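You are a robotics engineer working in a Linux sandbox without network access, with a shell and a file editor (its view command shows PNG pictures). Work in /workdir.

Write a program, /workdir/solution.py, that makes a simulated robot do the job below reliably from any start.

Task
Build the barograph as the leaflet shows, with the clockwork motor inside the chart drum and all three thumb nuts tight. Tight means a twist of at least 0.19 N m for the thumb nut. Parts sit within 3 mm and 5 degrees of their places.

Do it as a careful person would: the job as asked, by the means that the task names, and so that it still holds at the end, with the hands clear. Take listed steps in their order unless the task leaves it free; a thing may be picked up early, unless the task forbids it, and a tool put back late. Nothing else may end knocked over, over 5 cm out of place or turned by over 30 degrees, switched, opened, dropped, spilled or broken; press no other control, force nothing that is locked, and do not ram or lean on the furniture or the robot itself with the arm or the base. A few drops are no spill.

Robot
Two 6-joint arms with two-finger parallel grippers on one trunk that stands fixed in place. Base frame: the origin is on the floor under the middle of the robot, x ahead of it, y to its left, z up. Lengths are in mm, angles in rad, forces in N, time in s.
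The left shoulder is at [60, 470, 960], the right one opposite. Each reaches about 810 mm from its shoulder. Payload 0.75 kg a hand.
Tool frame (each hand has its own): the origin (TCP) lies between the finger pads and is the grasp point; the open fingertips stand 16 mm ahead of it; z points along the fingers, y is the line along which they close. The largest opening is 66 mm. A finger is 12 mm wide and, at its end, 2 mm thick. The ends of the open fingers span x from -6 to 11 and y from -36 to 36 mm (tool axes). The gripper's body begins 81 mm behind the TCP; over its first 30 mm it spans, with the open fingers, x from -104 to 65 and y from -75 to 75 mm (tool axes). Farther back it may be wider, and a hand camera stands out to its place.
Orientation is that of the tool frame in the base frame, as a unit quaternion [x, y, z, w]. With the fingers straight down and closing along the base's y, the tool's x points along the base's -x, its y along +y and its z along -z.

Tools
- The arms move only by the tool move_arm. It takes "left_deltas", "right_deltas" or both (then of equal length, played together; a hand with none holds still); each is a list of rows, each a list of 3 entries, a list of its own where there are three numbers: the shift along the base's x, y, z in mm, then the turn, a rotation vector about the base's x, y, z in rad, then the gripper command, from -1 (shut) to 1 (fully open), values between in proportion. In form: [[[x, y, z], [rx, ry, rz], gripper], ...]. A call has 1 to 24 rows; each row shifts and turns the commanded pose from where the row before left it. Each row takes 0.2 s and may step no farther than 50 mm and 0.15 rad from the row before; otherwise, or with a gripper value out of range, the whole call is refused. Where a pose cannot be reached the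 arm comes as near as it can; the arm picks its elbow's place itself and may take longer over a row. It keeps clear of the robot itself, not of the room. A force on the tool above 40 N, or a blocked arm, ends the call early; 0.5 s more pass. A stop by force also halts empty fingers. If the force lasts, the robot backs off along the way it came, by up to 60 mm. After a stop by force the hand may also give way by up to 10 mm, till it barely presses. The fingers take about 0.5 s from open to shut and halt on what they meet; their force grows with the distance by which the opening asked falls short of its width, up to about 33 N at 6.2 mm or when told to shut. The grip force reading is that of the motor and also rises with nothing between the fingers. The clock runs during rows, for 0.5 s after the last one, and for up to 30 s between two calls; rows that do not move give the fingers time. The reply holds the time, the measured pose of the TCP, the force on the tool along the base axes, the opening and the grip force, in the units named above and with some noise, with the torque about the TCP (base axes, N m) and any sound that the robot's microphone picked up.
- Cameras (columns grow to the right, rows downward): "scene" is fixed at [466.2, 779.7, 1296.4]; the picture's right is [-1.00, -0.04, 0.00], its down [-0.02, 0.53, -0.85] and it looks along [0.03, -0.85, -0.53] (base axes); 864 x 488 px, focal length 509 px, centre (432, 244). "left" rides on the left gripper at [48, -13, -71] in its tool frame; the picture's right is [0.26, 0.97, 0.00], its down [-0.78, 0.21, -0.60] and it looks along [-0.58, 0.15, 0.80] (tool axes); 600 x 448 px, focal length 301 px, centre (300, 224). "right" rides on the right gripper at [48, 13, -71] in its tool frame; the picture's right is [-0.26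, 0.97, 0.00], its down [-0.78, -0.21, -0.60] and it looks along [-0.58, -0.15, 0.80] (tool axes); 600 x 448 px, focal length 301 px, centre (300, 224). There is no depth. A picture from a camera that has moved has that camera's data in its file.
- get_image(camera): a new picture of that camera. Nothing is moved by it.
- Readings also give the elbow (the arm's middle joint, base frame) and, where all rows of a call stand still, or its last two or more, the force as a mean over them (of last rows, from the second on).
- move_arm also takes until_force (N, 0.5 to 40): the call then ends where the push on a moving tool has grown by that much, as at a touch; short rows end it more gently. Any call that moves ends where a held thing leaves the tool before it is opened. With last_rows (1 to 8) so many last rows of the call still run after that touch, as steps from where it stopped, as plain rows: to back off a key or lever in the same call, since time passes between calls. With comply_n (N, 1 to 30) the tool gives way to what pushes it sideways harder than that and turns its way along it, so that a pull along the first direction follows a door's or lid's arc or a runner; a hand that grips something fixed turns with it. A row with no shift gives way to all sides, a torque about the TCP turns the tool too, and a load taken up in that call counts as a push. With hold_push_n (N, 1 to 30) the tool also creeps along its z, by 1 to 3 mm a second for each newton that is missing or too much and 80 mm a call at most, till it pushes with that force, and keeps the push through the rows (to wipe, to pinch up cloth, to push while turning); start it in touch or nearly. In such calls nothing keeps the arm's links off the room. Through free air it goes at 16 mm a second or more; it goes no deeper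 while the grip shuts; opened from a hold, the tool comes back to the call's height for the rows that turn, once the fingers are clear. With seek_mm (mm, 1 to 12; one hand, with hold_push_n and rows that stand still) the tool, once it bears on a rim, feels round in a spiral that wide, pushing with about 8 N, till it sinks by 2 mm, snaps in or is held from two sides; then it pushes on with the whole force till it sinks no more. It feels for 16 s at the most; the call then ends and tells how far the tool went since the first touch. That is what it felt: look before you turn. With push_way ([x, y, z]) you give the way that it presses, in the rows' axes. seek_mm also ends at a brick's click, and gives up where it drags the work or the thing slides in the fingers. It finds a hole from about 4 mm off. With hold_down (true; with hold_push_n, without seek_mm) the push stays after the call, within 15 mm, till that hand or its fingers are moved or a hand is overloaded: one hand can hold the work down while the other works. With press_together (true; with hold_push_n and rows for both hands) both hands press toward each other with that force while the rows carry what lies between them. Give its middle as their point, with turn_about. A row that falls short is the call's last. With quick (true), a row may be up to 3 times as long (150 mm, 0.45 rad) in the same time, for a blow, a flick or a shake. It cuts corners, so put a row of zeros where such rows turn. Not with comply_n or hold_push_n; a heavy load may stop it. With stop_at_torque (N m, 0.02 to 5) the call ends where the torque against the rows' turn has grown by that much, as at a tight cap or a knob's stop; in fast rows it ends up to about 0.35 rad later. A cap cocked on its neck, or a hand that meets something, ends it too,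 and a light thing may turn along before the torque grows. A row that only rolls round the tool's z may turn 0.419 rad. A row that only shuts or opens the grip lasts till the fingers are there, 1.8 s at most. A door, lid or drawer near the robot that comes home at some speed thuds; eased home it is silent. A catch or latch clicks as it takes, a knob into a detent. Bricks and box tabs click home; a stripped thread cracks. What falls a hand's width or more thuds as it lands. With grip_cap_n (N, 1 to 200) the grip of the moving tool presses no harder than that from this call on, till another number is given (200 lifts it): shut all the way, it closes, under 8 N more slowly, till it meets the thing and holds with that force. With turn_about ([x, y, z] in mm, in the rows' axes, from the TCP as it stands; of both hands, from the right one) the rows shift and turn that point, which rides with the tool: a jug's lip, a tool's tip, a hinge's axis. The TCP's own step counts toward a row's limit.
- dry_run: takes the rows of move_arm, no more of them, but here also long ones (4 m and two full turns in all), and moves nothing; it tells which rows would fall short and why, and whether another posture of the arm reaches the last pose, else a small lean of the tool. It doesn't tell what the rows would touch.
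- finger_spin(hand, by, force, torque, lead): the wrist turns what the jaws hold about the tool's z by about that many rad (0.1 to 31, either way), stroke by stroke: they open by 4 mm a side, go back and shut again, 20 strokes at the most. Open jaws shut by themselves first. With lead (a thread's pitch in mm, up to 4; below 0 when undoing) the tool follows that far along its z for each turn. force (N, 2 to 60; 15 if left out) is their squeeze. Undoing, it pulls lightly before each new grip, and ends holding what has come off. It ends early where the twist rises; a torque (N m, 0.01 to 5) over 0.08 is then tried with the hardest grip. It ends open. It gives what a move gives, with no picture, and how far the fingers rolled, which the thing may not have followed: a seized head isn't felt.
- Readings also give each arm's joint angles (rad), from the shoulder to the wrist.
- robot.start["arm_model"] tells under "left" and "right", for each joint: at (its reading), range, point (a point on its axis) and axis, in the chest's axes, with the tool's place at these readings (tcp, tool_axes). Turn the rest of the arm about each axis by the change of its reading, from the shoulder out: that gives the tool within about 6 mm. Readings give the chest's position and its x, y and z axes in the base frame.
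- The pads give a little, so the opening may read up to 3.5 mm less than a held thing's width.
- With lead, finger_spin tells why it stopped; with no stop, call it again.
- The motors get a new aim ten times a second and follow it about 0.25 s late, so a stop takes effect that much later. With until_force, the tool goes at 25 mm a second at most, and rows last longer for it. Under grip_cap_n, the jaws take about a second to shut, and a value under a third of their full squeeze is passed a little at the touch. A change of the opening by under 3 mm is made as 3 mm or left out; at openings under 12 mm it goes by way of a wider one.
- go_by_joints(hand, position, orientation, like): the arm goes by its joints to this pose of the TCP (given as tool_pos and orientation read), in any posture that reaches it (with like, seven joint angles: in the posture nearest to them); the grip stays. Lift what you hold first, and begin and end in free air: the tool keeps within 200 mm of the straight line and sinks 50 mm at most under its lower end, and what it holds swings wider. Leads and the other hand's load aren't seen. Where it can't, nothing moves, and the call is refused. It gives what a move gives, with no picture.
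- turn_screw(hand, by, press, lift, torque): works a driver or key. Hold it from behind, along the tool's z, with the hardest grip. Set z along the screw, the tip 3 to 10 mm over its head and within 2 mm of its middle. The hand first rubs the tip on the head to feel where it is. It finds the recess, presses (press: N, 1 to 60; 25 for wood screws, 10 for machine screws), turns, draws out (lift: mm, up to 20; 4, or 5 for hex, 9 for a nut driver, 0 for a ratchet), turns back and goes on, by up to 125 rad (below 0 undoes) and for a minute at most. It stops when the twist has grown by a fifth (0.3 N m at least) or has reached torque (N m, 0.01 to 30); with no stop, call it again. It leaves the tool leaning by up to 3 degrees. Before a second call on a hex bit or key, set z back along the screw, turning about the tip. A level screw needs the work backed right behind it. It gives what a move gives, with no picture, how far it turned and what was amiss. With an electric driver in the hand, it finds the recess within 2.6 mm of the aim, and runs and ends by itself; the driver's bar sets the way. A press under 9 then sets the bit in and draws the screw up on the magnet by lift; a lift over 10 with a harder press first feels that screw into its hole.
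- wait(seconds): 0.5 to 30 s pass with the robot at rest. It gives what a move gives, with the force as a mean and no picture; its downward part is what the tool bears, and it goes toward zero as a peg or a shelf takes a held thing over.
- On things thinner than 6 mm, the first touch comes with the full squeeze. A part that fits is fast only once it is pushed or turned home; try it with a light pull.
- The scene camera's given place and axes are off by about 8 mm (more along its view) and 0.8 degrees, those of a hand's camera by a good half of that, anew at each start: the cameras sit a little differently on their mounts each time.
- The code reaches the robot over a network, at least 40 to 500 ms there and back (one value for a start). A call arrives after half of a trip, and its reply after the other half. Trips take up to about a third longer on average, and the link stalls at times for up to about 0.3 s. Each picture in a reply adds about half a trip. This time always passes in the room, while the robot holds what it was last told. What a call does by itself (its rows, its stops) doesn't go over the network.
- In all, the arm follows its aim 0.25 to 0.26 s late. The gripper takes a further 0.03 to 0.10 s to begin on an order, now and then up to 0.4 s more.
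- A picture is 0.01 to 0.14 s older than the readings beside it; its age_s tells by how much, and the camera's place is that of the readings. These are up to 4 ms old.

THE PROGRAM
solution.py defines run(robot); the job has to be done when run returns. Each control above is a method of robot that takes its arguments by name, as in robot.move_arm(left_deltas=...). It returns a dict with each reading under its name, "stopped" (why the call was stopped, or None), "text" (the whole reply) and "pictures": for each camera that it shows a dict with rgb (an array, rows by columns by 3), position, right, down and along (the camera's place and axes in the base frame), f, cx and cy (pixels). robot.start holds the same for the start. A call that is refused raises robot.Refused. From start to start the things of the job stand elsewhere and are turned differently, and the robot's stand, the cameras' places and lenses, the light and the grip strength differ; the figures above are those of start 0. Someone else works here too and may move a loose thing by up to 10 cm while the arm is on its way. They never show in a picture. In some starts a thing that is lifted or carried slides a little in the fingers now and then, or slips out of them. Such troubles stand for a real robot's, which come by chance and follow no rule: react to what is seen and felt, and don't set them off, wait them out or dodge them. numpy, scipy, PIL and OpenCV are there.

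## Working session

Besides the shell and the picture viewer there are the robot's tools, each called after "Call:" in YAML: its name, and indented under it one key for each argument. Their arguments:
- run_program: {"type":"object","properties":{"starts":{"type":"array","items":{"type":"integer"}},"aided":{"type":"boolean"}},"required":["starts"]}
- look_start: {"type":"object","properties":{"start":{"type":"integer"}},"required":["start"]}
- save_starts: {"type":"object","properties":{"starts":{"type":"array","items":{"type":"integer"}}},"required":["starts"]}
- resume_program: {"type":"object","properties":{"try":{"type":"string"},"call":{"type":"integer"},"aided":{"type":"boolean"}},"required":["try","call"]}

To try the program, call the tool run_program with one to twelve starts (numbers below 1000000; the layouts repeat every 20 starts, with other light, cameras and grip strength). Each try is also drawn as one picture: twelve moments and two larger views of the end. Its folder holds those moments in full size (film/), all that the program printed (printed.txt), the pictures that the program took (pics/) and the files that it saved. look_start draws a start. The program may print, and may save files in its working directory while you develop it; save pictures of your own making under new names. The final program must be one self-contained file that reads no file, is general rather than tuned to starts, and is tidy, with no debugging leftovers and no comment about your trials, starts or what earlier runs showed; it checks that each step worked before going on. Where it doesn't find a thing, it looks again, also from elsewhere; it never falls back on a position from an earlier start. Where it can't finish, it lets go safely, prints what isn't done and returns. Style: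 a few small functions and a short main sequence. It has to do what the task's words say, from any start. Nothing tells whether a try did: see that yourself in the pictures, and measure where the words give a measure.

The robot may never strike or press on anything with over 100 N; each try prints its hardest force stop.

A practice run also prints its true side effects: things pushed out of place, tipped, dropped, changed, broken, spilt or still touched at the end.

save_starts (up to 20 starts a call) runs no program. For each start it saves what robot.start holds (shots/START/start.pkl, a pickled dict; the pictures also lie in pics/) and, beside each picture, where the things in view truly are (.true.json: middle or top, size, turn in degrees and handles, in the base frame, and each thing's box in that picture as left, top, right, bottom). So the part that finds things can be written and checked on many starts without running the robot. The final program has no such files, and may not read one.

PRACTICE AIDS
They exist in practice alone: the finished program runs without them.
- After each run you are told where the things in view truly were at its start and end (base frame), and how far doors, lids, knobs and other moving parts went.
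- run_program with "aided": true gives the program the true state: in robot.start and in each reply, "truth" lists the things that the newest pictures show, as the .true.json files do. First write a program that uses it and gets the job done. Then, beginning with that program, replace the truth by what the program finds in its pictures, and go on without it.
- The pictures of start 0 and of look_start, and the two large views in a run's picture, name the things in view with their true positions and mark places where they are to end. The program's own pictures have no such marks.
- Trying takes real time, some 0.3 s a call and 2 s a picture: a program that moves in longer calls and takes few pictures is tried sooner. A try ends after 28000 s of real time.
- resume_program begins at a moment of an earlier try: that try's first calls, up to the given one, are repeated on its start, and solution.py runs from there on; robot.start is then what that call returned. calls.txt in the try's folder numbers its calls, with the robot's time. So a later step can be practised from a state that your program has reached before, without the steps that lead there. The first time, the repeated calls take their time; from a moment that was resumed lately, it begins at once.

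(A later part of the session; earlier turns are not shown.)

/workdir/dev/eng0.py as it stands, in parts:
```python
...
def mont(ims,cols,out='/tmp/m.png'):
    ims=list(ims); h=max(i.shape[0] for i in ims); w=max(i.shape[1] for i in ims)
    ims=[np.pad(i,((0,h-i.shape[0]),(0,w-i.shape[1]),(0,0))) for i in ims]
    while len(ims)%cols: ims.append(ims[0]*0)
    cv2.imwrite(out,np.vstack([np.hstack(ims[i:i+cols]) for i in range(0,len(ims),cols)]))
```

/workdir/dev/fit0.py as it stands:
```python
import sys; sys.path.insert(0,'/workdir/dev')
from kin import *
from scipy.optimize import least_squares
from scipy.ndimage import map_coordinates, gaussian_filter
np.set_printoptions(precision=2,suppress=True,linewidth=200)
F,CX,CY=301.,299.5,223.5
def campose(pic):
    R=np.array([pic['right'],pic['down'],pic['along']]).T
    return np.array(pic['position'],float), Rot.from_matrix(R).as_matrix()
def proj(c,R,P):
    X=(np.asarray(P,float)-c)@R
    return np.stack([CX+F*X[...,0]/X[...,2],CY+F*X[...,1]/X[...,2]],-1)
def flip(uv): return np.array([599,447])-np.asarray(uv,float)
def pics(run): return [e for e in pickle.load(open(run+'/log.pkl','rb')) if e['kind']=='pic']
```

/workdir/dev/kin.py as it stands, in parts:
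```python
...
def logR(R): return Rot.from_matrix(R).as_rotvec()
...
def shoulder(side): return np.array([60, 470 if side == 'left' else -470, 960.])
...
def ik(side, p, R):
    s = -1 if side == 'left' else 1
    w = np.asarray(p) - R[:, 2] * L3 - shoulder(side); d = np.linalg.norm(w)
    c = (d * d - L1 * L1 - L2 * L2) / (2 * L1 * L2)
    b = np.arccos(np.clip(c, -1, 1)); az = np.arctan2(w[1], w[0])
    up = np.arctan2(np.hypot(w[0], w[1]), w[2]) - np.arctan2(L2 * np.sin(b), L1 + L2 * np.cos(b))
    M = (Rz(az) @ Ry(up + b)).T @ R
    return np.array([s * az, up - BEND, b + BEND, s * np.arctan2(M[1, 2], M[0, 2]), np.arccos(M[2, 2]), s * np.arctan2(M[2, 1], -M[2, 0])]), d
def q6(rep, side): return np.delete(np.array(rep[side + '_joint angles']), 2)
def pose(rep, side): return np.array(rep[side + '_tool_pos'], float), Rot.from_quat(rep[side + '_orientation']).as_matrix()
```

View /tmp/m.png

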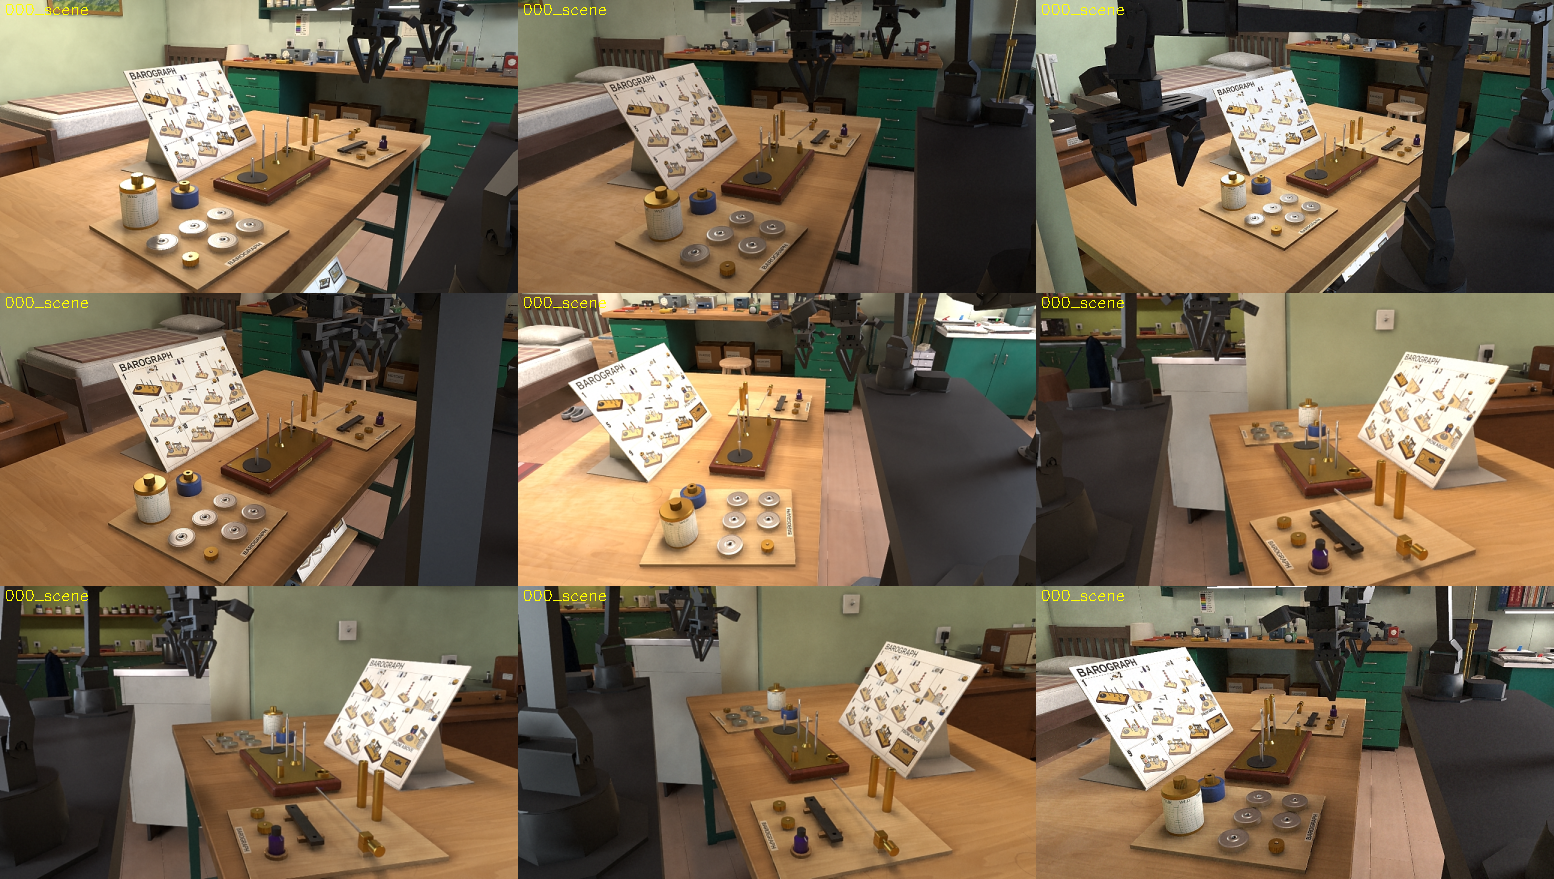

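```bash
cd /workdir; ls shots/2/pics shots/3/pics; cat > dev/t.py <<'E'
import json,pickle,glob,numpy as np
np.set_printoptions(precision=0,suppress=True,linewidth=220)
for s in range(20):
    T={}
    for f in glob.glob(f'shots/{s}/pics/*.true.json'):
        for t in json.load(open(f))['things']: T[(t['name'],tuple(t['centre']))]=t
    p=[t for t in T.values() if 'plinth' in t['name']]
    if not p: print(s,[t['name'] for t in T.values()]); continue
    c=np.array(p[0]['centre'][:2])
    o=f"{s:2d} P{c} "
    for n in ['motor','drum','beam','pen','bottle']:
        for t in T.values():
            if n in t['name']: o+=f"{n}{np.array(t['centre'][:2])-c}{t['yaw']:.0f} "
    caps=np.array([t['centre'][:2] for t in T.values() if 'caps' in t['name']])
    o+=f" capminy {caps[:,1].min()-c[1]:.0f} n={len(T)}"
    print(o)
E
python3 dev/t.py
```

```text
shots/2/pics:
000_left.json
000_left.png
000_left.true.json
000_right.json
000_right.png
000_right.true.json
000_scene.json
000_scene.png
000_scene.true.json

shots/3/pics:
000_left.json
000_left.png
000_left.true.json
000_right.json
000_right.png
000_right.true.json
000_scene.json
000_scene.png
000_scene.true.json
 0 P[592. -50.] motor[ 66. 267.]-89 drum[ 65. 377.]-89 beam[ -63. -329.]-93 pen[   3. -348.]-93 bottle[-132. -395.]-93  capminy 265 n=16
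 1 P[592.   0.] motor[ 64. 262.]-94 drum[ 72. 372.]-94 beam[ -76. -326.]-99 pen[ -12. -352.]-99 bottle[-151. -384.]-99  capminy 270 n=16
2 ['aneroid capsule', 'aneroid capsule', 'aneroid capsule', 'aneroid capsule', 'aneroid capsule', 'brass pillar', 'brass pillar', 'cross beam', 'clockwork motor', 'chart drum', 'pen arm', 'ink bottle', 'thumb nut', 'thumb nut', 'thumb nut', 'barograph drum board']
 3 P[592. -50.] motor[ 66. 252.]-87 drum[ 60. 362.]-87 beam[ -69. -314.]-95 pen[  -4. -335.]-95 bottle[-140. -378.]-95  capminy 243 n=16
 4 P[542. -50.] motor[ 92. 255.]-90 drum[ 92. 365.]-90 beam[ -53. -321.]-91 pen[  14. -337.]-91 bottle[-119. -390.]-91  capminy 255 n=16
 5 P[542. -50.] motor[ 84. 258.]-85 drum[ 74. 368.]-85 beam[ -66. -308.]-95 pen[  -1. -328.]-95 bottle[-137. -372.]-95  capminy 242 n=16
 6 P[542. -50.] motor[ 90. 236.]-94 drum[ 98. 345.]-94 beam[ -75. -334.]-99 pen[ -12. -359.]-99 bottle[-151. -393.]-99  capminy 243 n=16
 7 P[ 542. -100.] motor[ 72. 284.]-82 drum[ 56. 392.]-82 beam[ -57. -318.]-92 pen[   9. -335.]-92 bottle[-124. -386.]-92  capminy 258 n=16
8 ['aneroid capsule', 'aneroid capsule', 'aneroid capsule', 'aneroid capsule', 'aneroid capsule', 'brass pillar', 'brass pillar', 'cross beam', 'clockwork motor', 'chart drum', 'pen arm', 'ink bottle', 'thumb nut', 'thumb nut', 'thumb nut', 'barograph drum board']
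 9 P[542. -50.] motor[ 97. 268.]-88 drum[ 93. 378.]-88 beam[ -75. -316.]-93 pen[  -9. -335.]-93 bottle[-144. -382.]-93  capminy 261 n=16
10 P[542. -50.] motor[ 90. 273.]-86 drum[ 82. 383.]-86 beam[ -54. -322.]-110 pen[   3. -360.]-110 bottle[-140. -365.]-110  capminy 260 n=16
11 ['aneroid capsule', 'aneroid capsule', 'aneroid capsule', 'aneroid capsule', 'aneroid capsule', 'brass pillar', 'brass pillar', 'cross beam', 'clockwork motor', 'chart drum', 'pen arm', 'ink bottle', 'thumb nut', 'thumb nut', 'thumb nut', 'barograph drum board']
12 P[592. -50.] motor[ 58. 262.]-90 drum[ 58. 372.]-90 beam[ -71. -317.]-86 pen[  -3. -327.]-86 bottle[-131. -392.]-86  capminy 262 n=16
13 P[542. -50.] motor[ 65. 242.]-93 drum[ 71. 352.]-93 beam[ -62. -337.]-83 pen[   7. -344.]-83 bottle[-118. -414.]-83  capminy 248 n=16
14 ['aneroid capsule', 'aneroid capsule', 'aneroid capsule', 'aneroid capsule', 'aneroid capsule', 'brass pillar', 'brass pillar', 'cross beam', 'clockwork motor', 'chart drum', 'pen arm', 'ink bottle', 'thumb nut', 'thumb nut', 'thumb nut', 'barograph drum board']
15 ['aneroid capsule', 'aneroid capsule', 'aneroid capsule', 'aneroid capsule', 'aneroid capsule', 'brass pillar', 'brass pillar', 'cross beam', 'clockwork motor', 'chart drum', 'pen arm', 'ink bottle', 'thumb nut', 'thumb nut', 'thumb nut']
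16 P[542. -50.] motor[ 67. 248.]-93 drum[ 72. 358.]-93 beam[ -62. -330.]-77 pen[   6. -329.]-77 bottle[-110. -413.]-77  capminy 253 n=16
17 ['aneroid capsule', 'aneroid capsule', 'aneroid capsule', 'aneroid capsule', 'aneroid capsule', 'brass pillar', 'brass pillar', 'cross beam', 'clockwork motor', 'chart drum', 'pen arm', 'ink bottle', 'thumb nut', 'thumb nut', 'thumb nut', 'barograph drum board']
18 P[592. -50.] motor[ 69. 283.]-79 drum[ 48. 391.]-79 beam[ -63. -307.]-95 pen[   2. -328.]-95 bottle[-134. -372.]-95  capminy 249 n=16
19 P[542. -50.] motor[ 66. 246.]-95 drum[ 75. 356.]-95 beam[ -55. -334.]-89 pen[  12. -348.]-89 bottle[-119. -405.]-89  capminy 255 n=16
```

```bash
cd /workdir; python3 - <<'E'
import json,glob
for s in (2,8,15,0):
    for f in sorted(glob.glob(f'shots/{s}/pics/*.true.json')):
        j=json.load(open(f)); print(s,f,[k for k in j], len(j['things']))
        for t in j['things']:
            if 'baro' in t['name']: print('   ',t)
        for k in j:
            if k not in('things','time_s'): print('  ',k,str(j[k])[:600])
E
```

```text
2 shots/2/pics/000_left.true.json ['time_s', 'things'] 16
    {'name': 'barograph drum board', 'centre': [543.0, 277.0, 752.0], 'size': [230.0, 300.0, 24.0], 'yaw': -101.0, 'tilt': 0, 'foot_top_z': [740.0, 764.0], 'box': [203, 69, 446, 292]}
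2 shots/2/pics/000_right.true.json ['time_s', 'things'] 16
    {'name': 'barograph drum board', 'centre': [543.0, 277.0, 752.0], 'size': [230.0, 300.0, 24.0], 'yaw': -101.0, 'tilt': 0, 'foot_top_z': [740.0, 764.0], 'box': [525, 77, 600, 256]}
2 shots/2/pics/000_scene.true.json ['time_s', 'things'] 16
    {'name': 'barograph drum board', 'centre': [543.0, 277.0, 752.0], 'size': [230.0, 300.0, 24.0], 'yaw': -101.0, 'tilt': 0, 'foot_top_z': [740.0, 764.0], 'box': [161, 330, 484, 488]}
8 shots/8/pics/000_left.true.json ['time_s', 'things'] 16
    {'name': 'barograph drum board', 'centre': [548.0, 287.0, 752.0], 'size': [230.0, 300.0, 24.0], 'yaw': -92.0, 'tilt': 0, 'foot_top_z': [740.0, 764.0], 'box': [245, 133, 460, 313]}
8 shots/8/pics/000_right.true.json ['time_s', 'things'] 16
    {'name': 'barograph drum board', 'centre': [548.0, 287.0, 752.0], 'size': [230.0, 300.0, 24.0], 'yaw': -92.0, 'tilt': 0, 'foot_top_z': [740.0, 764.0], 'box': [518, 111, 600, 280]}
8 shots/8/pics/000_scene.true.json ['time_s', 'things'] 16
    {'name': 'barograph drum board', 'centre': [548.0, 287.0, 752.0], 'size': [230.0, 300.0, 24.0], 'yaw': -92.0, 'tilt': 0, 'foot_top_z': [740.0, 764.0], 'box': [338, 214, 509, 257]}
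15 shots/15/pics/000_left.true.json ['time_s', 'things'] 15
15 shots/15/pics/000_right.true.json ['time_s', 'things'] 15
15 shots/15/pics/000_scene.true.json ['time_s', 'things'] 15
0 shots/0/pics/000_left.true.json ['time_s', 'things'] 16
    {'name': 'barograph plinth', 'centre': [592.0, -50.0, 812.0], 'size': [320.0, 156.0, 144.0], 'yaw': -90.0, 'tilt': 0, 'foot_top_z': [740.0, 884.0], 'box': [18, 199, 233, 291]}
0 shots/0/pics/000_right.true.json ['time_s', 'things'] 16
    {'name': 'barograph plinth', 'centre': [592.0, -50.0, 812.0], 'size': [320.0, 156.0, 144.0], 'yaw': -90.0, 'tilt': 0, 'foot_top_z': [740.0, 884.0], 'box': [282, 196, 472, 353]}
0 shots/0/pics/000_scene.true.json ['time_s', 'things'] 16
    {'name': 'barograph plinth', 'centre': [592.0, -50.0, 812.0], 'size': [320.0, 156.0, 144.0], 'yaw': -90.0, 'tilt': 0, 'foot_top_z': [740.0, 884.0], 'box': [322, 178, 421, 311]}
```

Call:
look_start:
  start: 2

```text
t: 0.0
left_tool_pos: [367.6, 200.2, 1030.7]
left_orientation: [0.001, 1.0, 0.005, -0.004]
left_wrist_force: [-0.2, -0.4, -0.3]
left_moment: [0.02, 0.02, -0.02]
left_grip_width: 66.0
left_finger_force: 0.0
left_joint angles: [0.721, 0.18, 0.0, 1.438, -0.002, 1.538, 0.719]
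left_elbow: [144.0, 396.1, 1244.9]
right_tool_pos: [273.1, -96.3, 1079.4]
right_orientation: [0.0, 1.0, -0.006, -0.004]
right_wrist_force: [-0.1, -0.3, -0.4]
right_moment: [-0.03, 0.03, -0.04]
right_grip_width: 66.0
right_finger_force: 0.0
right_joint angles: [1.052, 0.267, 0.0, 1.152, 0.002, 1.737, 1.051]
right_elbow: [127.9, -351.1, 1234.0]
chest position: [-0.1, 0.1, 959.9]
chest axes: [[1.0, -0.0004, 0.0], [0.0004, 1.0, 0.0], [0.0, 0.0, 1.0]]
pictures: runs/007_start2/pics/000_scene.png, runs/007_start2/pics/000_right.png, runs/007_start2/pics/000_left.png
```

View /workdir/runs/007_start2/pics/000_scene.png

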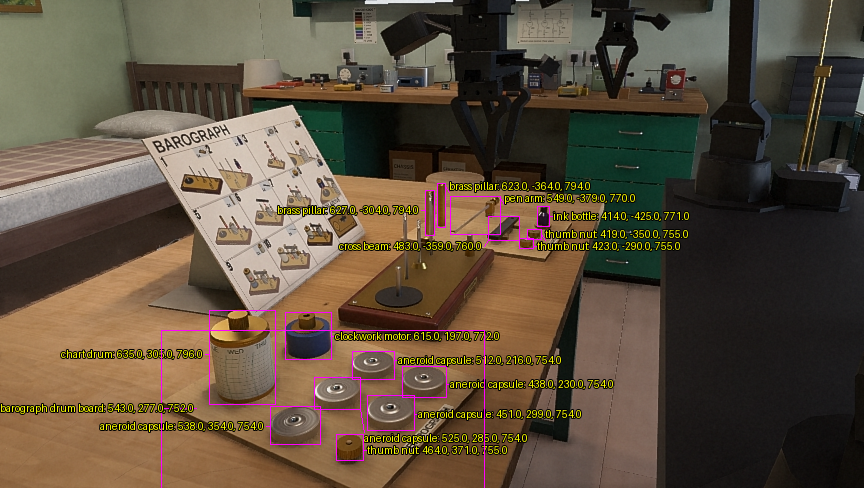

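```bash
cd /workdir; ls /tmp/*.pkl; python3 - <<'E'
import sys; sys.path.insert(0,'dev')
from fit0 import *
P=pics('runs/005_start0')
for i,e in enumerate(P): 
    if i%3==0: print(i,e['cam'],e['tag'],np.array(e['pic']['position']),np.array(e['pic']['along']), e['pic']['f'], e['pic']['cx'])
import pickle
for s in range(0,20,3):
    S=pickle.load(open(f'shots/{s}/start.pkl','rb'))
    for side in('left','right'):
        p,R=pose(S,side); c,C=campose(S['pictures'][side]); print(s,side,(c-p)@R,logR(R.T@C)*1000,S['pictures'][side]['f'],S['pictures']['scene']['f'],np.array(S['chest position']))
from eng0 import mont
mont([P[i]['pic']['rgb'][::-1,::-1,::-1] for i in (0,6,12,18,24,30,42,54,66)],3)
E
```

```text
/tmp/ba.pkl
/tmp/init.pkl
/tmp/res.pkl
/tmp/tracks.pkl
0 right base [ 378.1 -160.9  950.6] [ 0.85  0.24 -0.48] 301.0 300.0
3 right hy1+1 [ 377.  -163.2  932.8] [ 0.83  0.23 -0.51] 301.0 300.0
6 right hy2-1 [ 378.6 -162.   949.2] [ 0.85  0.24 -0.47] 301.0 300.0
9 right hy4+1 [ 377.6 -162.3  947.5] [ 0.85  0.24 -0.48] 301.0 300.0
12 right hy5-1 [ 376.8 -162.   947.4] [ 0.84  0.24 -0.48] 301.0 300.0
15 right rnd [ 377.6 -295.6  938.7] [ 0.62  0.55 -0.56] 301.0 300.0
18 right rnd [ 402.5  -52.9 1006.8] [ 0.7  -0.06 -0.72] 301.0 300.0
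21 right rnd [ 351.9 -300.9 1001.4] [ 0.6   0.49 -0.63] 301.0 300.0
24 right rnd [ 370.  -243.8 1025.6] [ 0.54  0.46 -0.71] 301.0 300.0
27 right rnd [433.5 -70.6 975.4] [ 0.64 -0.06 -0.76] 301.0 300.0
30 right rnd [430.3 -58.7 965.7] [ 0.72 -0.03 -0.69] 301.0 300.0
33 right rnd [ 494.9 -299.4 1027.7] [ 0.42  0.62 -0.66] 301.0 300.0
36 right ins [513.2 -99.  930.7] [ 0.97  0.2  -0.17] 301.0 300.0
39 right ins [ 513.  -137.6  926.6] [ 0.98  0.03 -0.19] 301.0 300.0
42 left hy0-1 [379.7  64.3 942.5] [ 0.84 -0.23 -0.49] 301.0 300.0
45 left hy2+1 [376.4  65.3 943.3] [ 0.84 -0.23 -0.49] 301.0 300.0
48 left hy3-1 [377.4  63.  946. ] [ 0.84 -0.24 -0.48] 301.0 300.0
51 left hy5+1 [376.6  62.4 944.5] [ 0.84 -0.23 -0.49] 301.0 300.0
54 left rnd [437.5 177.7 970.7] [ 0.45 -0.63 -0.63] 301.0 300.0
57 left rnd [377.5 196.4 879.2] [ 0.67 -0.61 -0.41] 301.0 300.0
60 left rnd [337.2 251.2 967.5] [ 0.68 -0.56 -0.47] 301.0 300.0
63 left rnd [479.4 203.7 996.3] [ 0.59 -0.59 -0.55] 301.0 300.0
66 left rnd [348.7  50.2 975.3] [ 0.78 -0.05 -0.62] 301.0 300.0
69 left rnd [450.6 184.9 925.7] [ 0.4  -0.72 -0.57] 301.0 300.0
72 left rnd [310.5 -65.  914.4] [ 0.93  0.05 -0.37] 301.0 300.0
0 left [ 48.64 -12.34 -71.07] [-542.14 -419.29 1263.47] 301.0 509.1 [ -0.   -0.  960.1]
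0 right [ 48.16  12.25 -70.37] [-447.77 -584.63 1758.37] 301.0 509.1 [ -0.   -0.  960.1]
3 left [ 48.34 -12.31 -70.89] [-542.49 -418.45 1260.87] 301.0 632.2 [ -0.  -0. 960.]
3 right [ 48.09  12.06 -70.67] [-447.08 -582.2  1756.48] 301.0 632.2 [ -0.  -0. 960.]
6 left [ 48.47 -12.14 -71.17] [-543.25 -417.97 1263.87] 301.0 547.1 [  0.   -0.2 959.8]
6 right [ 48.13  12.49 -70.84] [-447.43 -583.45 1758.32] 301.0 547.1 [  0.   -0.2 959.8]
9 left [ 48.54 -11.89 -70.94] [-544.53 -420.02 1263.71] 301.0 670.4 [ -0.   -0.  959.9]
9 right [ 48.13  12.29 -70.94] [-448.06 -582.12 1759.9 ] 301.0 670.4 [ -0.   -0.  959.9]
12 left [ 48.5  -12.44 -71.16] [-544.37 -417.46 1264.87] 301.0 582.9 [ -0.    0.1 960. ]
12 right [ 48.17  12.25 -70.87] [-449.52 -582.28 1760.24] 301.0 582.9 [ -0.    0.1 960. ]
15 left [ 49.4  -12.59 -70.53] [-542.87 -416.81 1265.84] 301.0 642.4 [  0.2  -0.  960. ]
15 right [ 48.28  12.25 -70.56] [-445.74 -581.11 1762.45] 301.0 642.4 [  0.2  -0.  960. ]
18 left [ 51.55 -13.18 -68.55] [-543.49 -418.28 1264.69] 301.0 607.1 [  0.1   0.1 960.1]
18 right [ 48.26  12.49 -70.44] [-447.58 -582.6  1758.55] 301.0 607.1 [  0.1   0.1 960.1]
```

View /tmp/m.png

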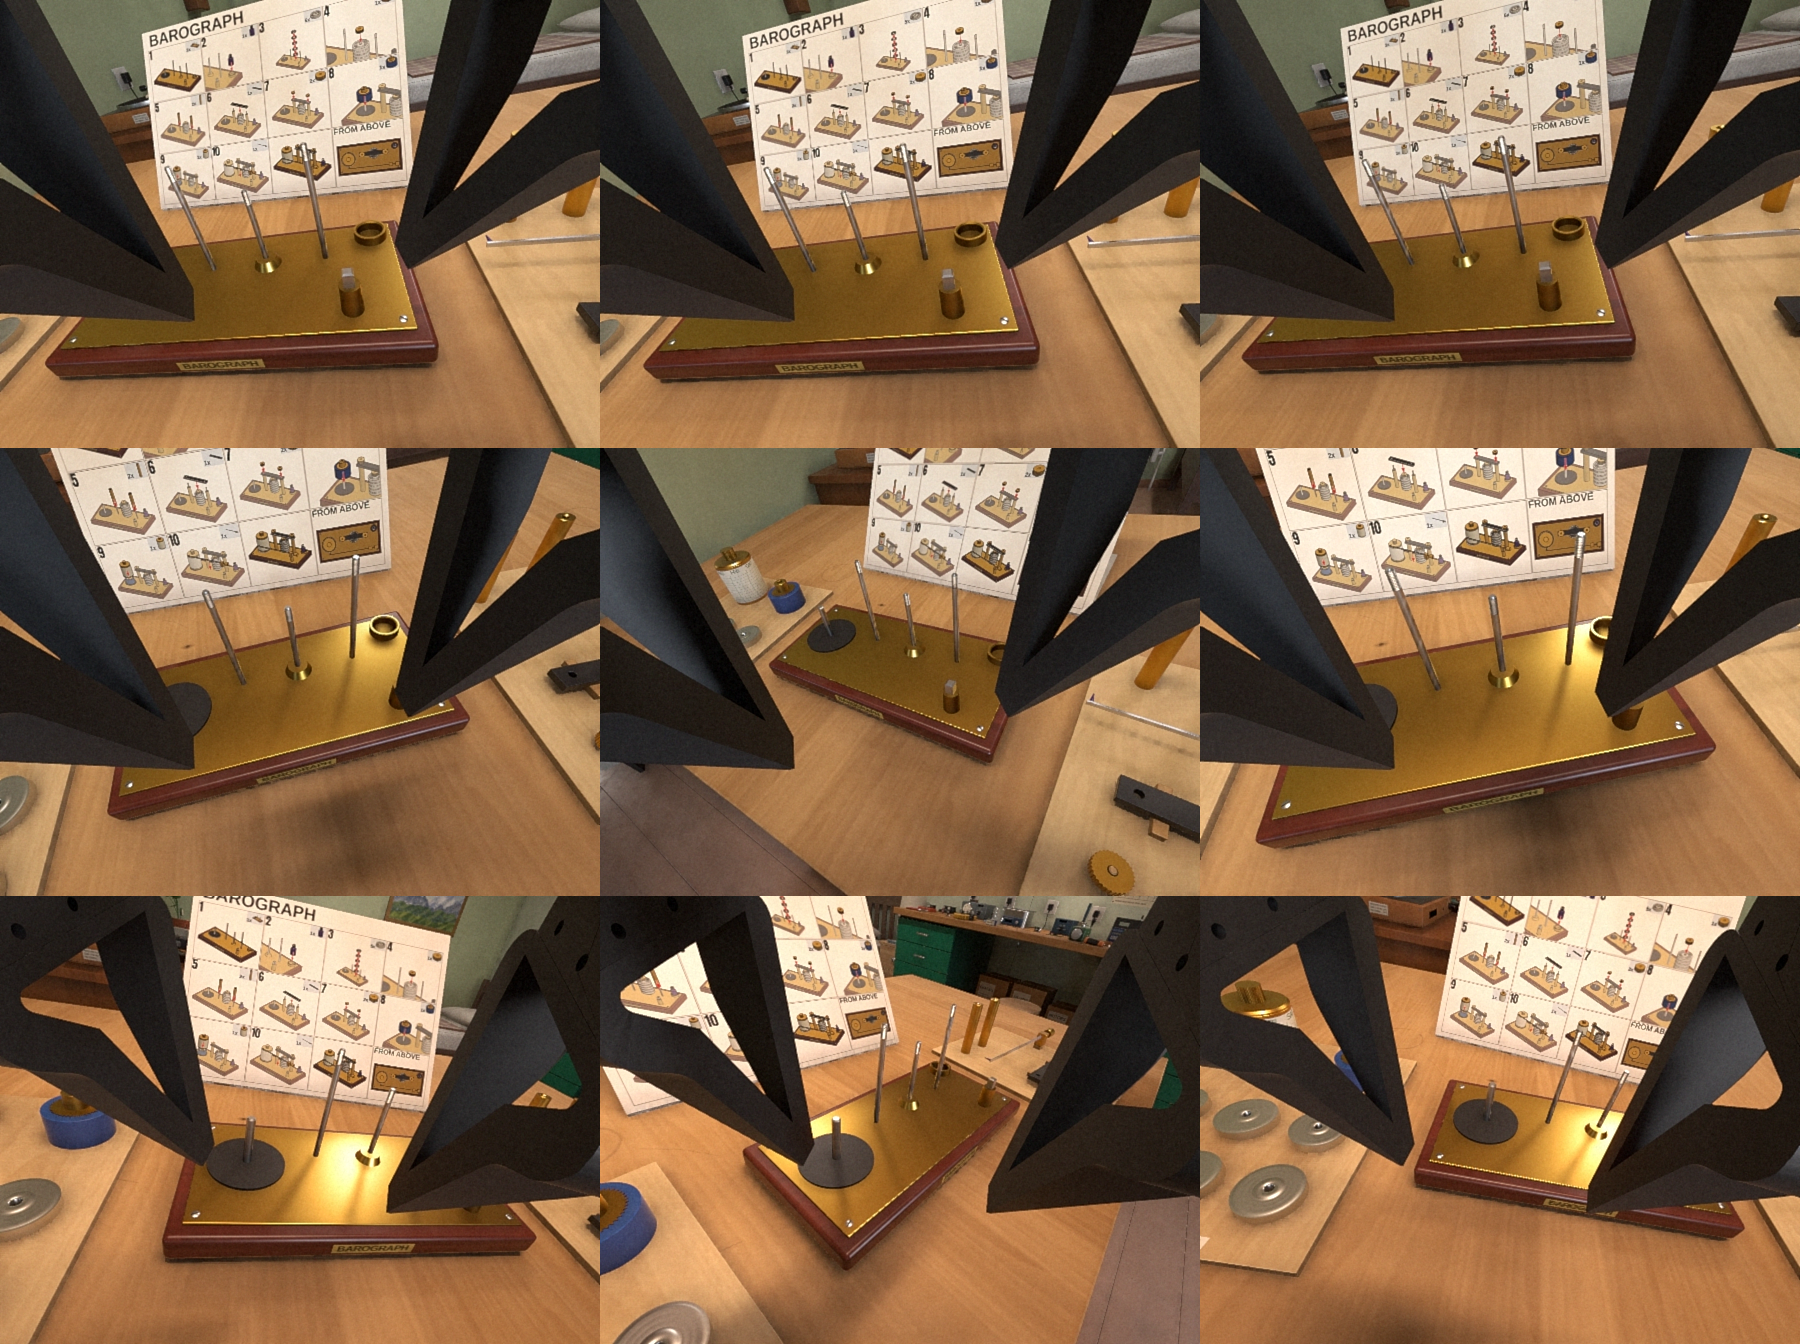

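```bash
cd /workdir; python3 - <<'E'
import sys; sys.path.insert(0,'dev')
from fit0 import *
P=pics('runs/004_start0')
for i,e in enumerate(P): print(i,e['cam'],e['tag'],np.array(e['pic']['position']),np.array(e['pic']['along']),e['rep'].get(e['side']+'_grip_width'),end=' | ')
from eng0 import mont
ims=[]
for i,e in enumerate(P):
    im=cv2.resize(e['pic']['rgb'][::-1,::-1,::-1],(240,180),interpolation=cv2.INTER_AREA).copy(); cv2.putText(im,str(i),(4,14),0,.5,(0,255,255)); ims.append(im)
mont(ims,7)
E
```

```text
0 right leaf [ 669.1 -214.   946.7] [0.99 0.12 0.12] 65.9 | 1 right leaf [ 672.2 -213.4  894.1] [0.98 0.12 0.13] 65.9 | 2 right leaf [ 662.8 -229.7  835.5] [0.99 0.12 0.02] 65.9 | 3 right leaf [ 653.  -151.8  897.6] [0.97 0.21 0.09] 65.9 | 4 right leaf [ 658.4 -150.1  836.2] [0.97 0.21 0.11] 65.9 | 5 right leaf [ 658.6 -150.1  910.9] [0.98 0.21 0.07] 65.9 | 6 right parts [ 494.9 -328.9  943.5] [ 0.72 -0.02 -0.69] 65.9 | 7 right parts [ 431.8 -329.2  878.1] [ 0.6  -0.04 -0.8 ] 65.9 | 8 right parts [ 392.  -416.8  916.2] [ 0.56 -0.14 -0.81] 65.9 | 9 right parts [ 469.  -388.9  904.4] [ 0.58 -0.14 -0.8 ] 65.9 | 10 right parts [ 508.5 -457.3  903.3] [ 0.58 -0.14 -0.8 ] 65.9 | 11 right parts [ 478.3 -446.5  820.9] [ 0.88 -0.31 -0.35] 65.9 | 12 right parts [ 485.1 -306.9  842.8] [ 0.95  0.02 -0.33] 65.9 | 13 right parts [ 564.8 -350.5  951.2] [ 0.83  0.   -0.56] 65.9 | 14 right parts [ 432.3 -214.2  921.4] [ 0.56  0.16 -0.81] 65.9 | 15 right parts [ 431.6 -177.7  885.4] [ 0.76  0.27 -0.59] 65.9 | 16 right parts [ 400.2 -100.7 1020.7] [ 0.6  -0.05 -0.8 ] 65.9 | 17 left l [ 371.7  169.6 1044.4] [ 0.86 -0.16 -0.49] 65.9 | 18 left l [659.2 143.5 882. ] [ 0.99 -0.12  0.12] 65.9 | 19 left l [657.2 145.9 829.9] [ 0.98 -0.11  0.13] 65.9 | 20 left l [657.2 145.9 829.9] [ 0.98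 -0.11  0.13] 65.9 | 21 left l [657.2 145.9 829.9] [ 0.98 -0.11  0.13] 65.9 | 22 left l [657.2 145.9 829.9] [ 0.98 -0.11  0.13] 65.9 | 23 left l [393.1 159.5 998.1] [ 0.7  -0.09 -0.7 ] 65.9 | 24 left l [401.1 225.5 875.9] [ 0.6   0.04 -0.8 ] 65.9 | 25 left l [398.3 327.4 863.7] [ 0.57  0.05 -0.82] 65.9 | 26 left l [505.1 231.5 922.6] [ 0.71  0.02 -0.7 ] 65.9 | 27 left l [535.5 328.6 941.7] [ 0.69  0.03 -0.73] 65.9 | 28 left l [509.1 284.9 835.2] [ 0.94 -0.02 -0.33] 65.9 | 29 left l [430.4 118.9 930.7] [ 0.57 -0.16 -0.81] 65.9 | 30 left l [430.5 118.8 930.7] [ 0.57 -0.16 -0.81] 65.9 | 31 left grip [387.5 206.3 944. ] [ 0.14 -0.99 -0.02] 65.9 | 32 left grip [387.5 206.2 944. ] [ 0.14 -0.99 -0.02] 65.9 | 33 left grip [387.5 206.3 944. ] [ 0.14 -0.99 -0.02] 65.9 | 34 left grip [387.5 206.3 944. ] [ 0.14 -0.99 -0.02] 65.9 | 35 right shut [ 353.   -68.  1017.5] [ 0.57 -0.15 -0.81] 0.0 | 36 left grip [387.5 206.3 944. ] [ 0.14 -0.99 -0.02] 65.9 | 37 left grip [387.5 206.3 944. ] [ 0.14 -0.99 -0.02] 65.9 | 38 right half [ 388.5 -129.7 1022.5] [ 0.13  0.58 -0.81] 33.1 | 
```

View /tmp/m.png

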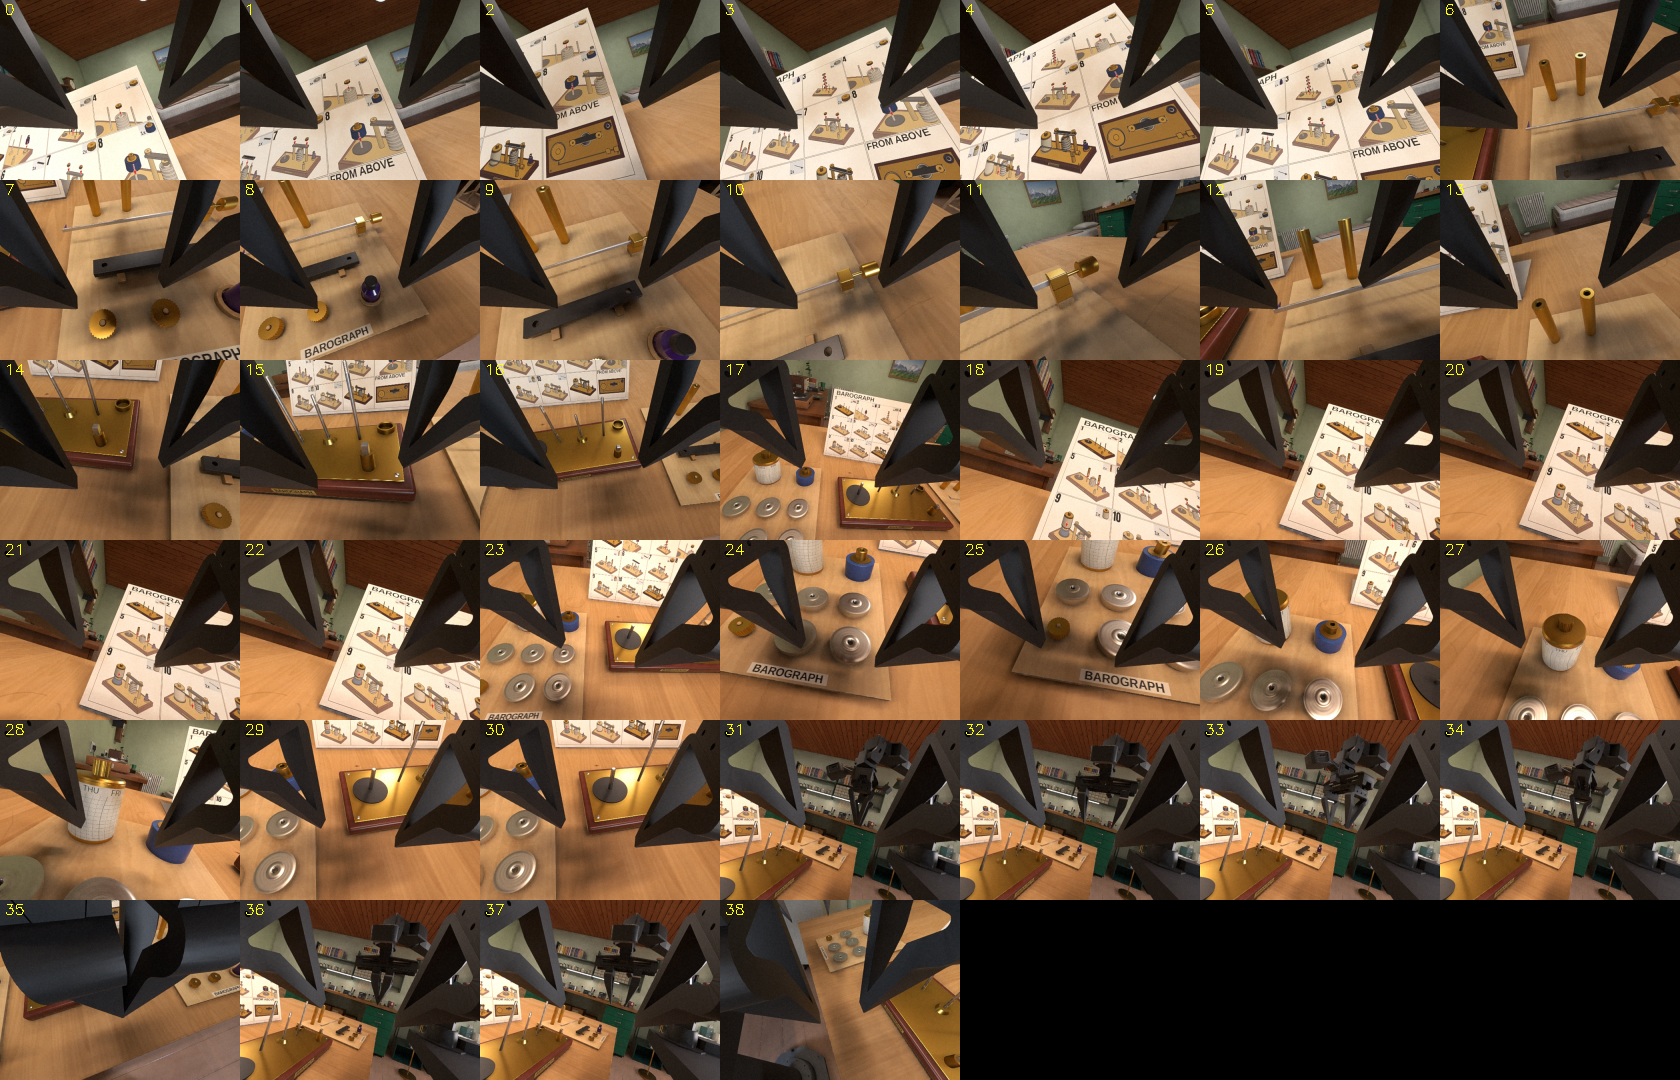

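```bash
cd /workdir; python3 - <<'E'
import sys; sys.path.insert(0,'dev')
from fit0 import *
from eng0 import mont
P=pics('runs/004_start0')
def crop(i,x,y,h):
    im=P[i]['pic']['rgb'][::-1,::-1,::-1]; im=np.pad(im,((200,200),(200,200),(0,0)))
    return cv2.resize(im[y-h+200:y+h+200,x-h+200:x+h+200],(400,400),interpolation=cv2.INTER_CUBIC)
mont([crop(24,325,262,70),crop(25,400,240,80),crop(26,325,240,60),crop(28,240,190,130),crop(27,210,255,80),crop(28,430,300,80),crop(7,255,358,50),crop(8,328,280,50),crop(9,480,400,70),crop(11,290,250,100),crop(10,340,235,70),crop(12,320,190,110),crop(9,250,320,170),crop(7,170,120,50),crop(15,320,260,60),crop(15,365,170,40)],4)
E
```

```text
(no output)
```

View /tmp/m.png

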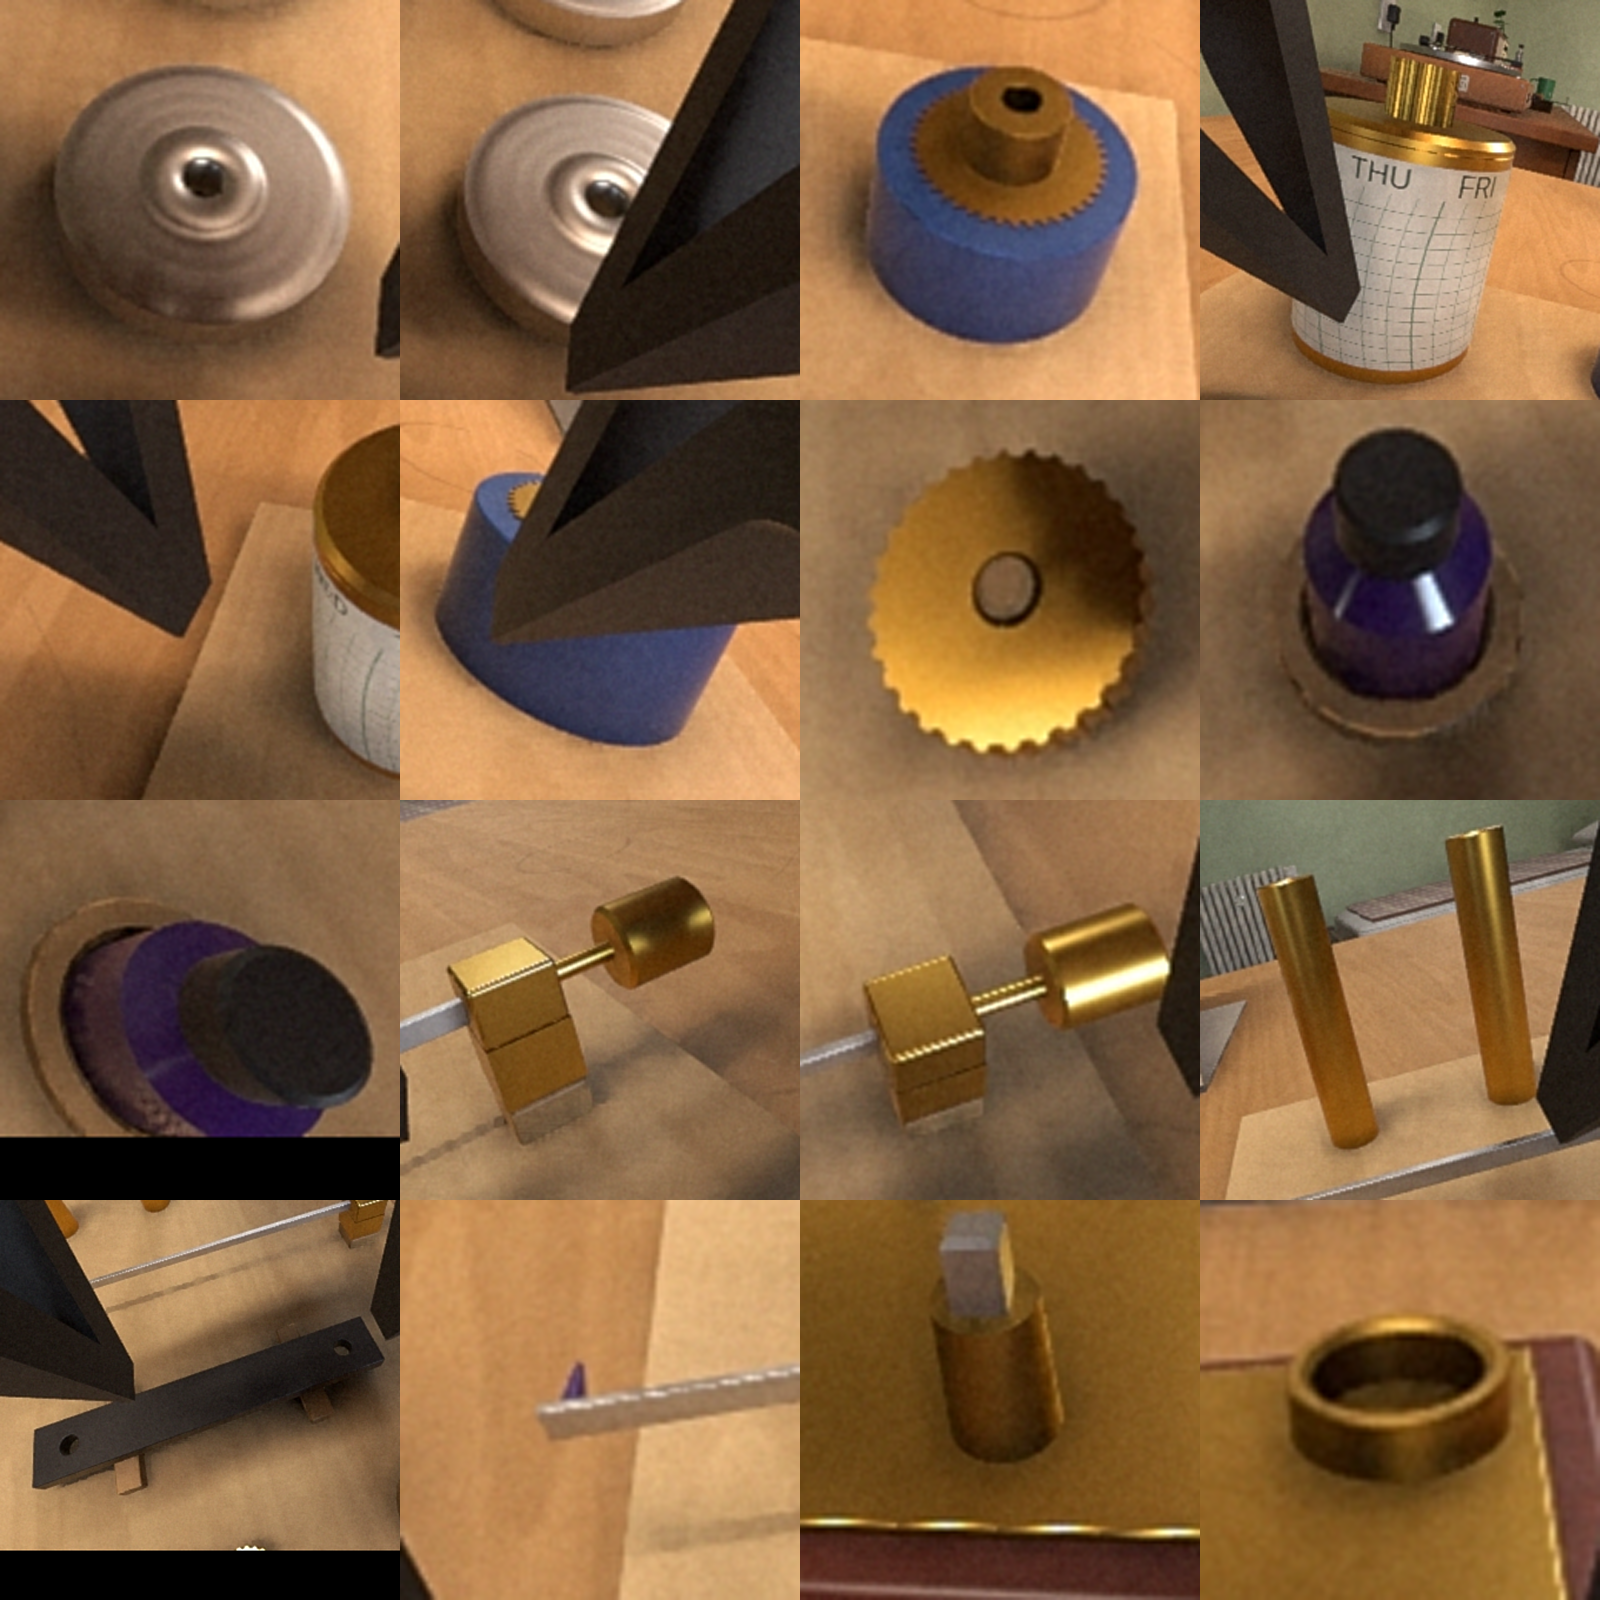

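```bash
cd /workdir; cat > dev/t.py <<'E'
from fit0 import *
for run in ['005_start0','005_start12','005_start3']:
    L=[e for e in pickle.load(open(f'runs/{run}/log.pkl','rb')) if e['kind']=='move']
    for side in('right','left'):
        M=[e for e in L if e['side']==side]
        C=np.array([ik(side,e['p'],e['R'])[0] for e in M]); Q=np.array([q6(e['rep'],side) for e in M])
        reach=np.array([np.hypot(*(e['p']-shoulder(side))[:2]) for e in M])
        dQ=np.diff(Q,axis=0); E=(Q-C)[1:]*1000
        o=f'{run} {side} '
        for j in range(6):
            for s in(1,-1):
                m=s*dQ[:,j]>.03; o+='%6.1f±%.1f'%(np.mean(E[m,j]),np.std(E[m,j]))
            o+=' |'
        print(o)
        if run=='005_start0' and side=='right':
            for j in (1,2):
                for s in(1,-1):
                    m=s*dQ[:,j]>.02; i=np.argsort(reach[1:][m]); print(j,s,np.c_[reach[1:][m],E[m,j],1000*dQ[m,j]][i].round().astype(int).tolist())
E
python3 dev/t.py
```

```text
005_start0 right   -5.6±2.0  -3.9±4.1 | -18.4±9.4  23.8±10.2 |  -8.7±9.9  32.6±19.3 |  17.3±9.0  20.6±14.0 | -12.0±19.7   8.5±19.4 | -17.5±12.3 -12.6±10.7 |
1 1 [[506, -21, 52], [511, -17, 52], [514, -15, 228], [517, -18, 192], [526, -6, 42], [531, -12, 403], [531, -3, 109], [552, -27, 468], [559, -31, 607], [561, -20, 340], [567, -8, 480], [577, -25, 130], [579, -22, 218], [587, -46, 534], [597, -18, 335], [628, -18, 276], [660, -18, 608], [666, -16, 152], [700, -9, 33]]
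1 -1 [[380, 12, -667], [404, 25, -696], [430, 19, -768], [434, 27, -413], [438, -1, -72], [441, 20, -604], [442, 27, -443], [458, 36, -210], [462, 34, -593], [492, 39, -354], [511, 24, -391], [514, 20, -61], [635, 29, -98]]
2 1 [[380, -7, 419], [404, -11, 1234], [430, -9, 1387], [434, -19, 862], [438, -12, 255], [441, -9, 1151], [442, -16, 635], [458, -26, 686], [462, -19, 874], [488, 8, 64], [492, -18, 652], [511, 1, 45], [511, 0, 145], [511, -3, 410], [635, 9, 163]]
2 -1 [[511, 24, -54], [514, 20, -652], [517, 29, -84], [526, 9, -357], [531, 19, -940], [531, 6, -72], [532, 26, -68], [552, 47, -815], [559, 56, -1276], [561, 33, -862], [567, 13, -701], [577, 47, -112], [579, 44, -428], [587, 93, -886], [597, 38, -372], [628, 31, -482], [660, 37, -696], [666, 29, -220], [700, 19, -34]]
005_start0 left  -10.1±5.3  -5.7±3.6 | -15.2±6.2  25.4±11.4 |  -3.5±14.1  28.3±12.7 |  20.0±14.9  21.2±17.1 |  -6.1±16.3   4.0±17.6 | -24.8±18.5 -19.5±17.0 |
005_start12 right   -6.4±3.6  -4.5±2.9 | -18.1±11.9  24.5±9.5 |  -8.7±12.2  36.2±22.7 |  17.5±11.4  20.4±15.8 | -13.7±21.1   7.9±21.8 | -17.4±15.1 -13.2±13.7 |
005_start12 left   -9.1±4.6  -7.3±5.1 | -19.7±6.4  19.7±10.9 |   2.7±12.5  31.4±14.9 |  22.3±15.5  23.6±15.3 |  -4.3±17.3   3.6±17.4 | -26.5±16.4 -23.7±19.3 |
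005_start3 right   -7.6±2.1  -2.0±2.7 | -15.2±8.4  25.6±10.3 | -14.7±8.5  27.6±18.2 |  17.4±9.1  24.1±16.3 |  -7.8±19.4  13.6±20.2 | -24.1±17.9 -11.8±12.3 |
005_start3 left   -1.3±2.1   4.7±3.3 |  -9.1±5.8  24.1±9.5 |   1.9±12.5  21.6±8.1 | -17.1±9.9 -10.3±3.8 |  -3.9±8.9   7.6±11.9 |   2.0±6.9  18.4±11.0 |
```

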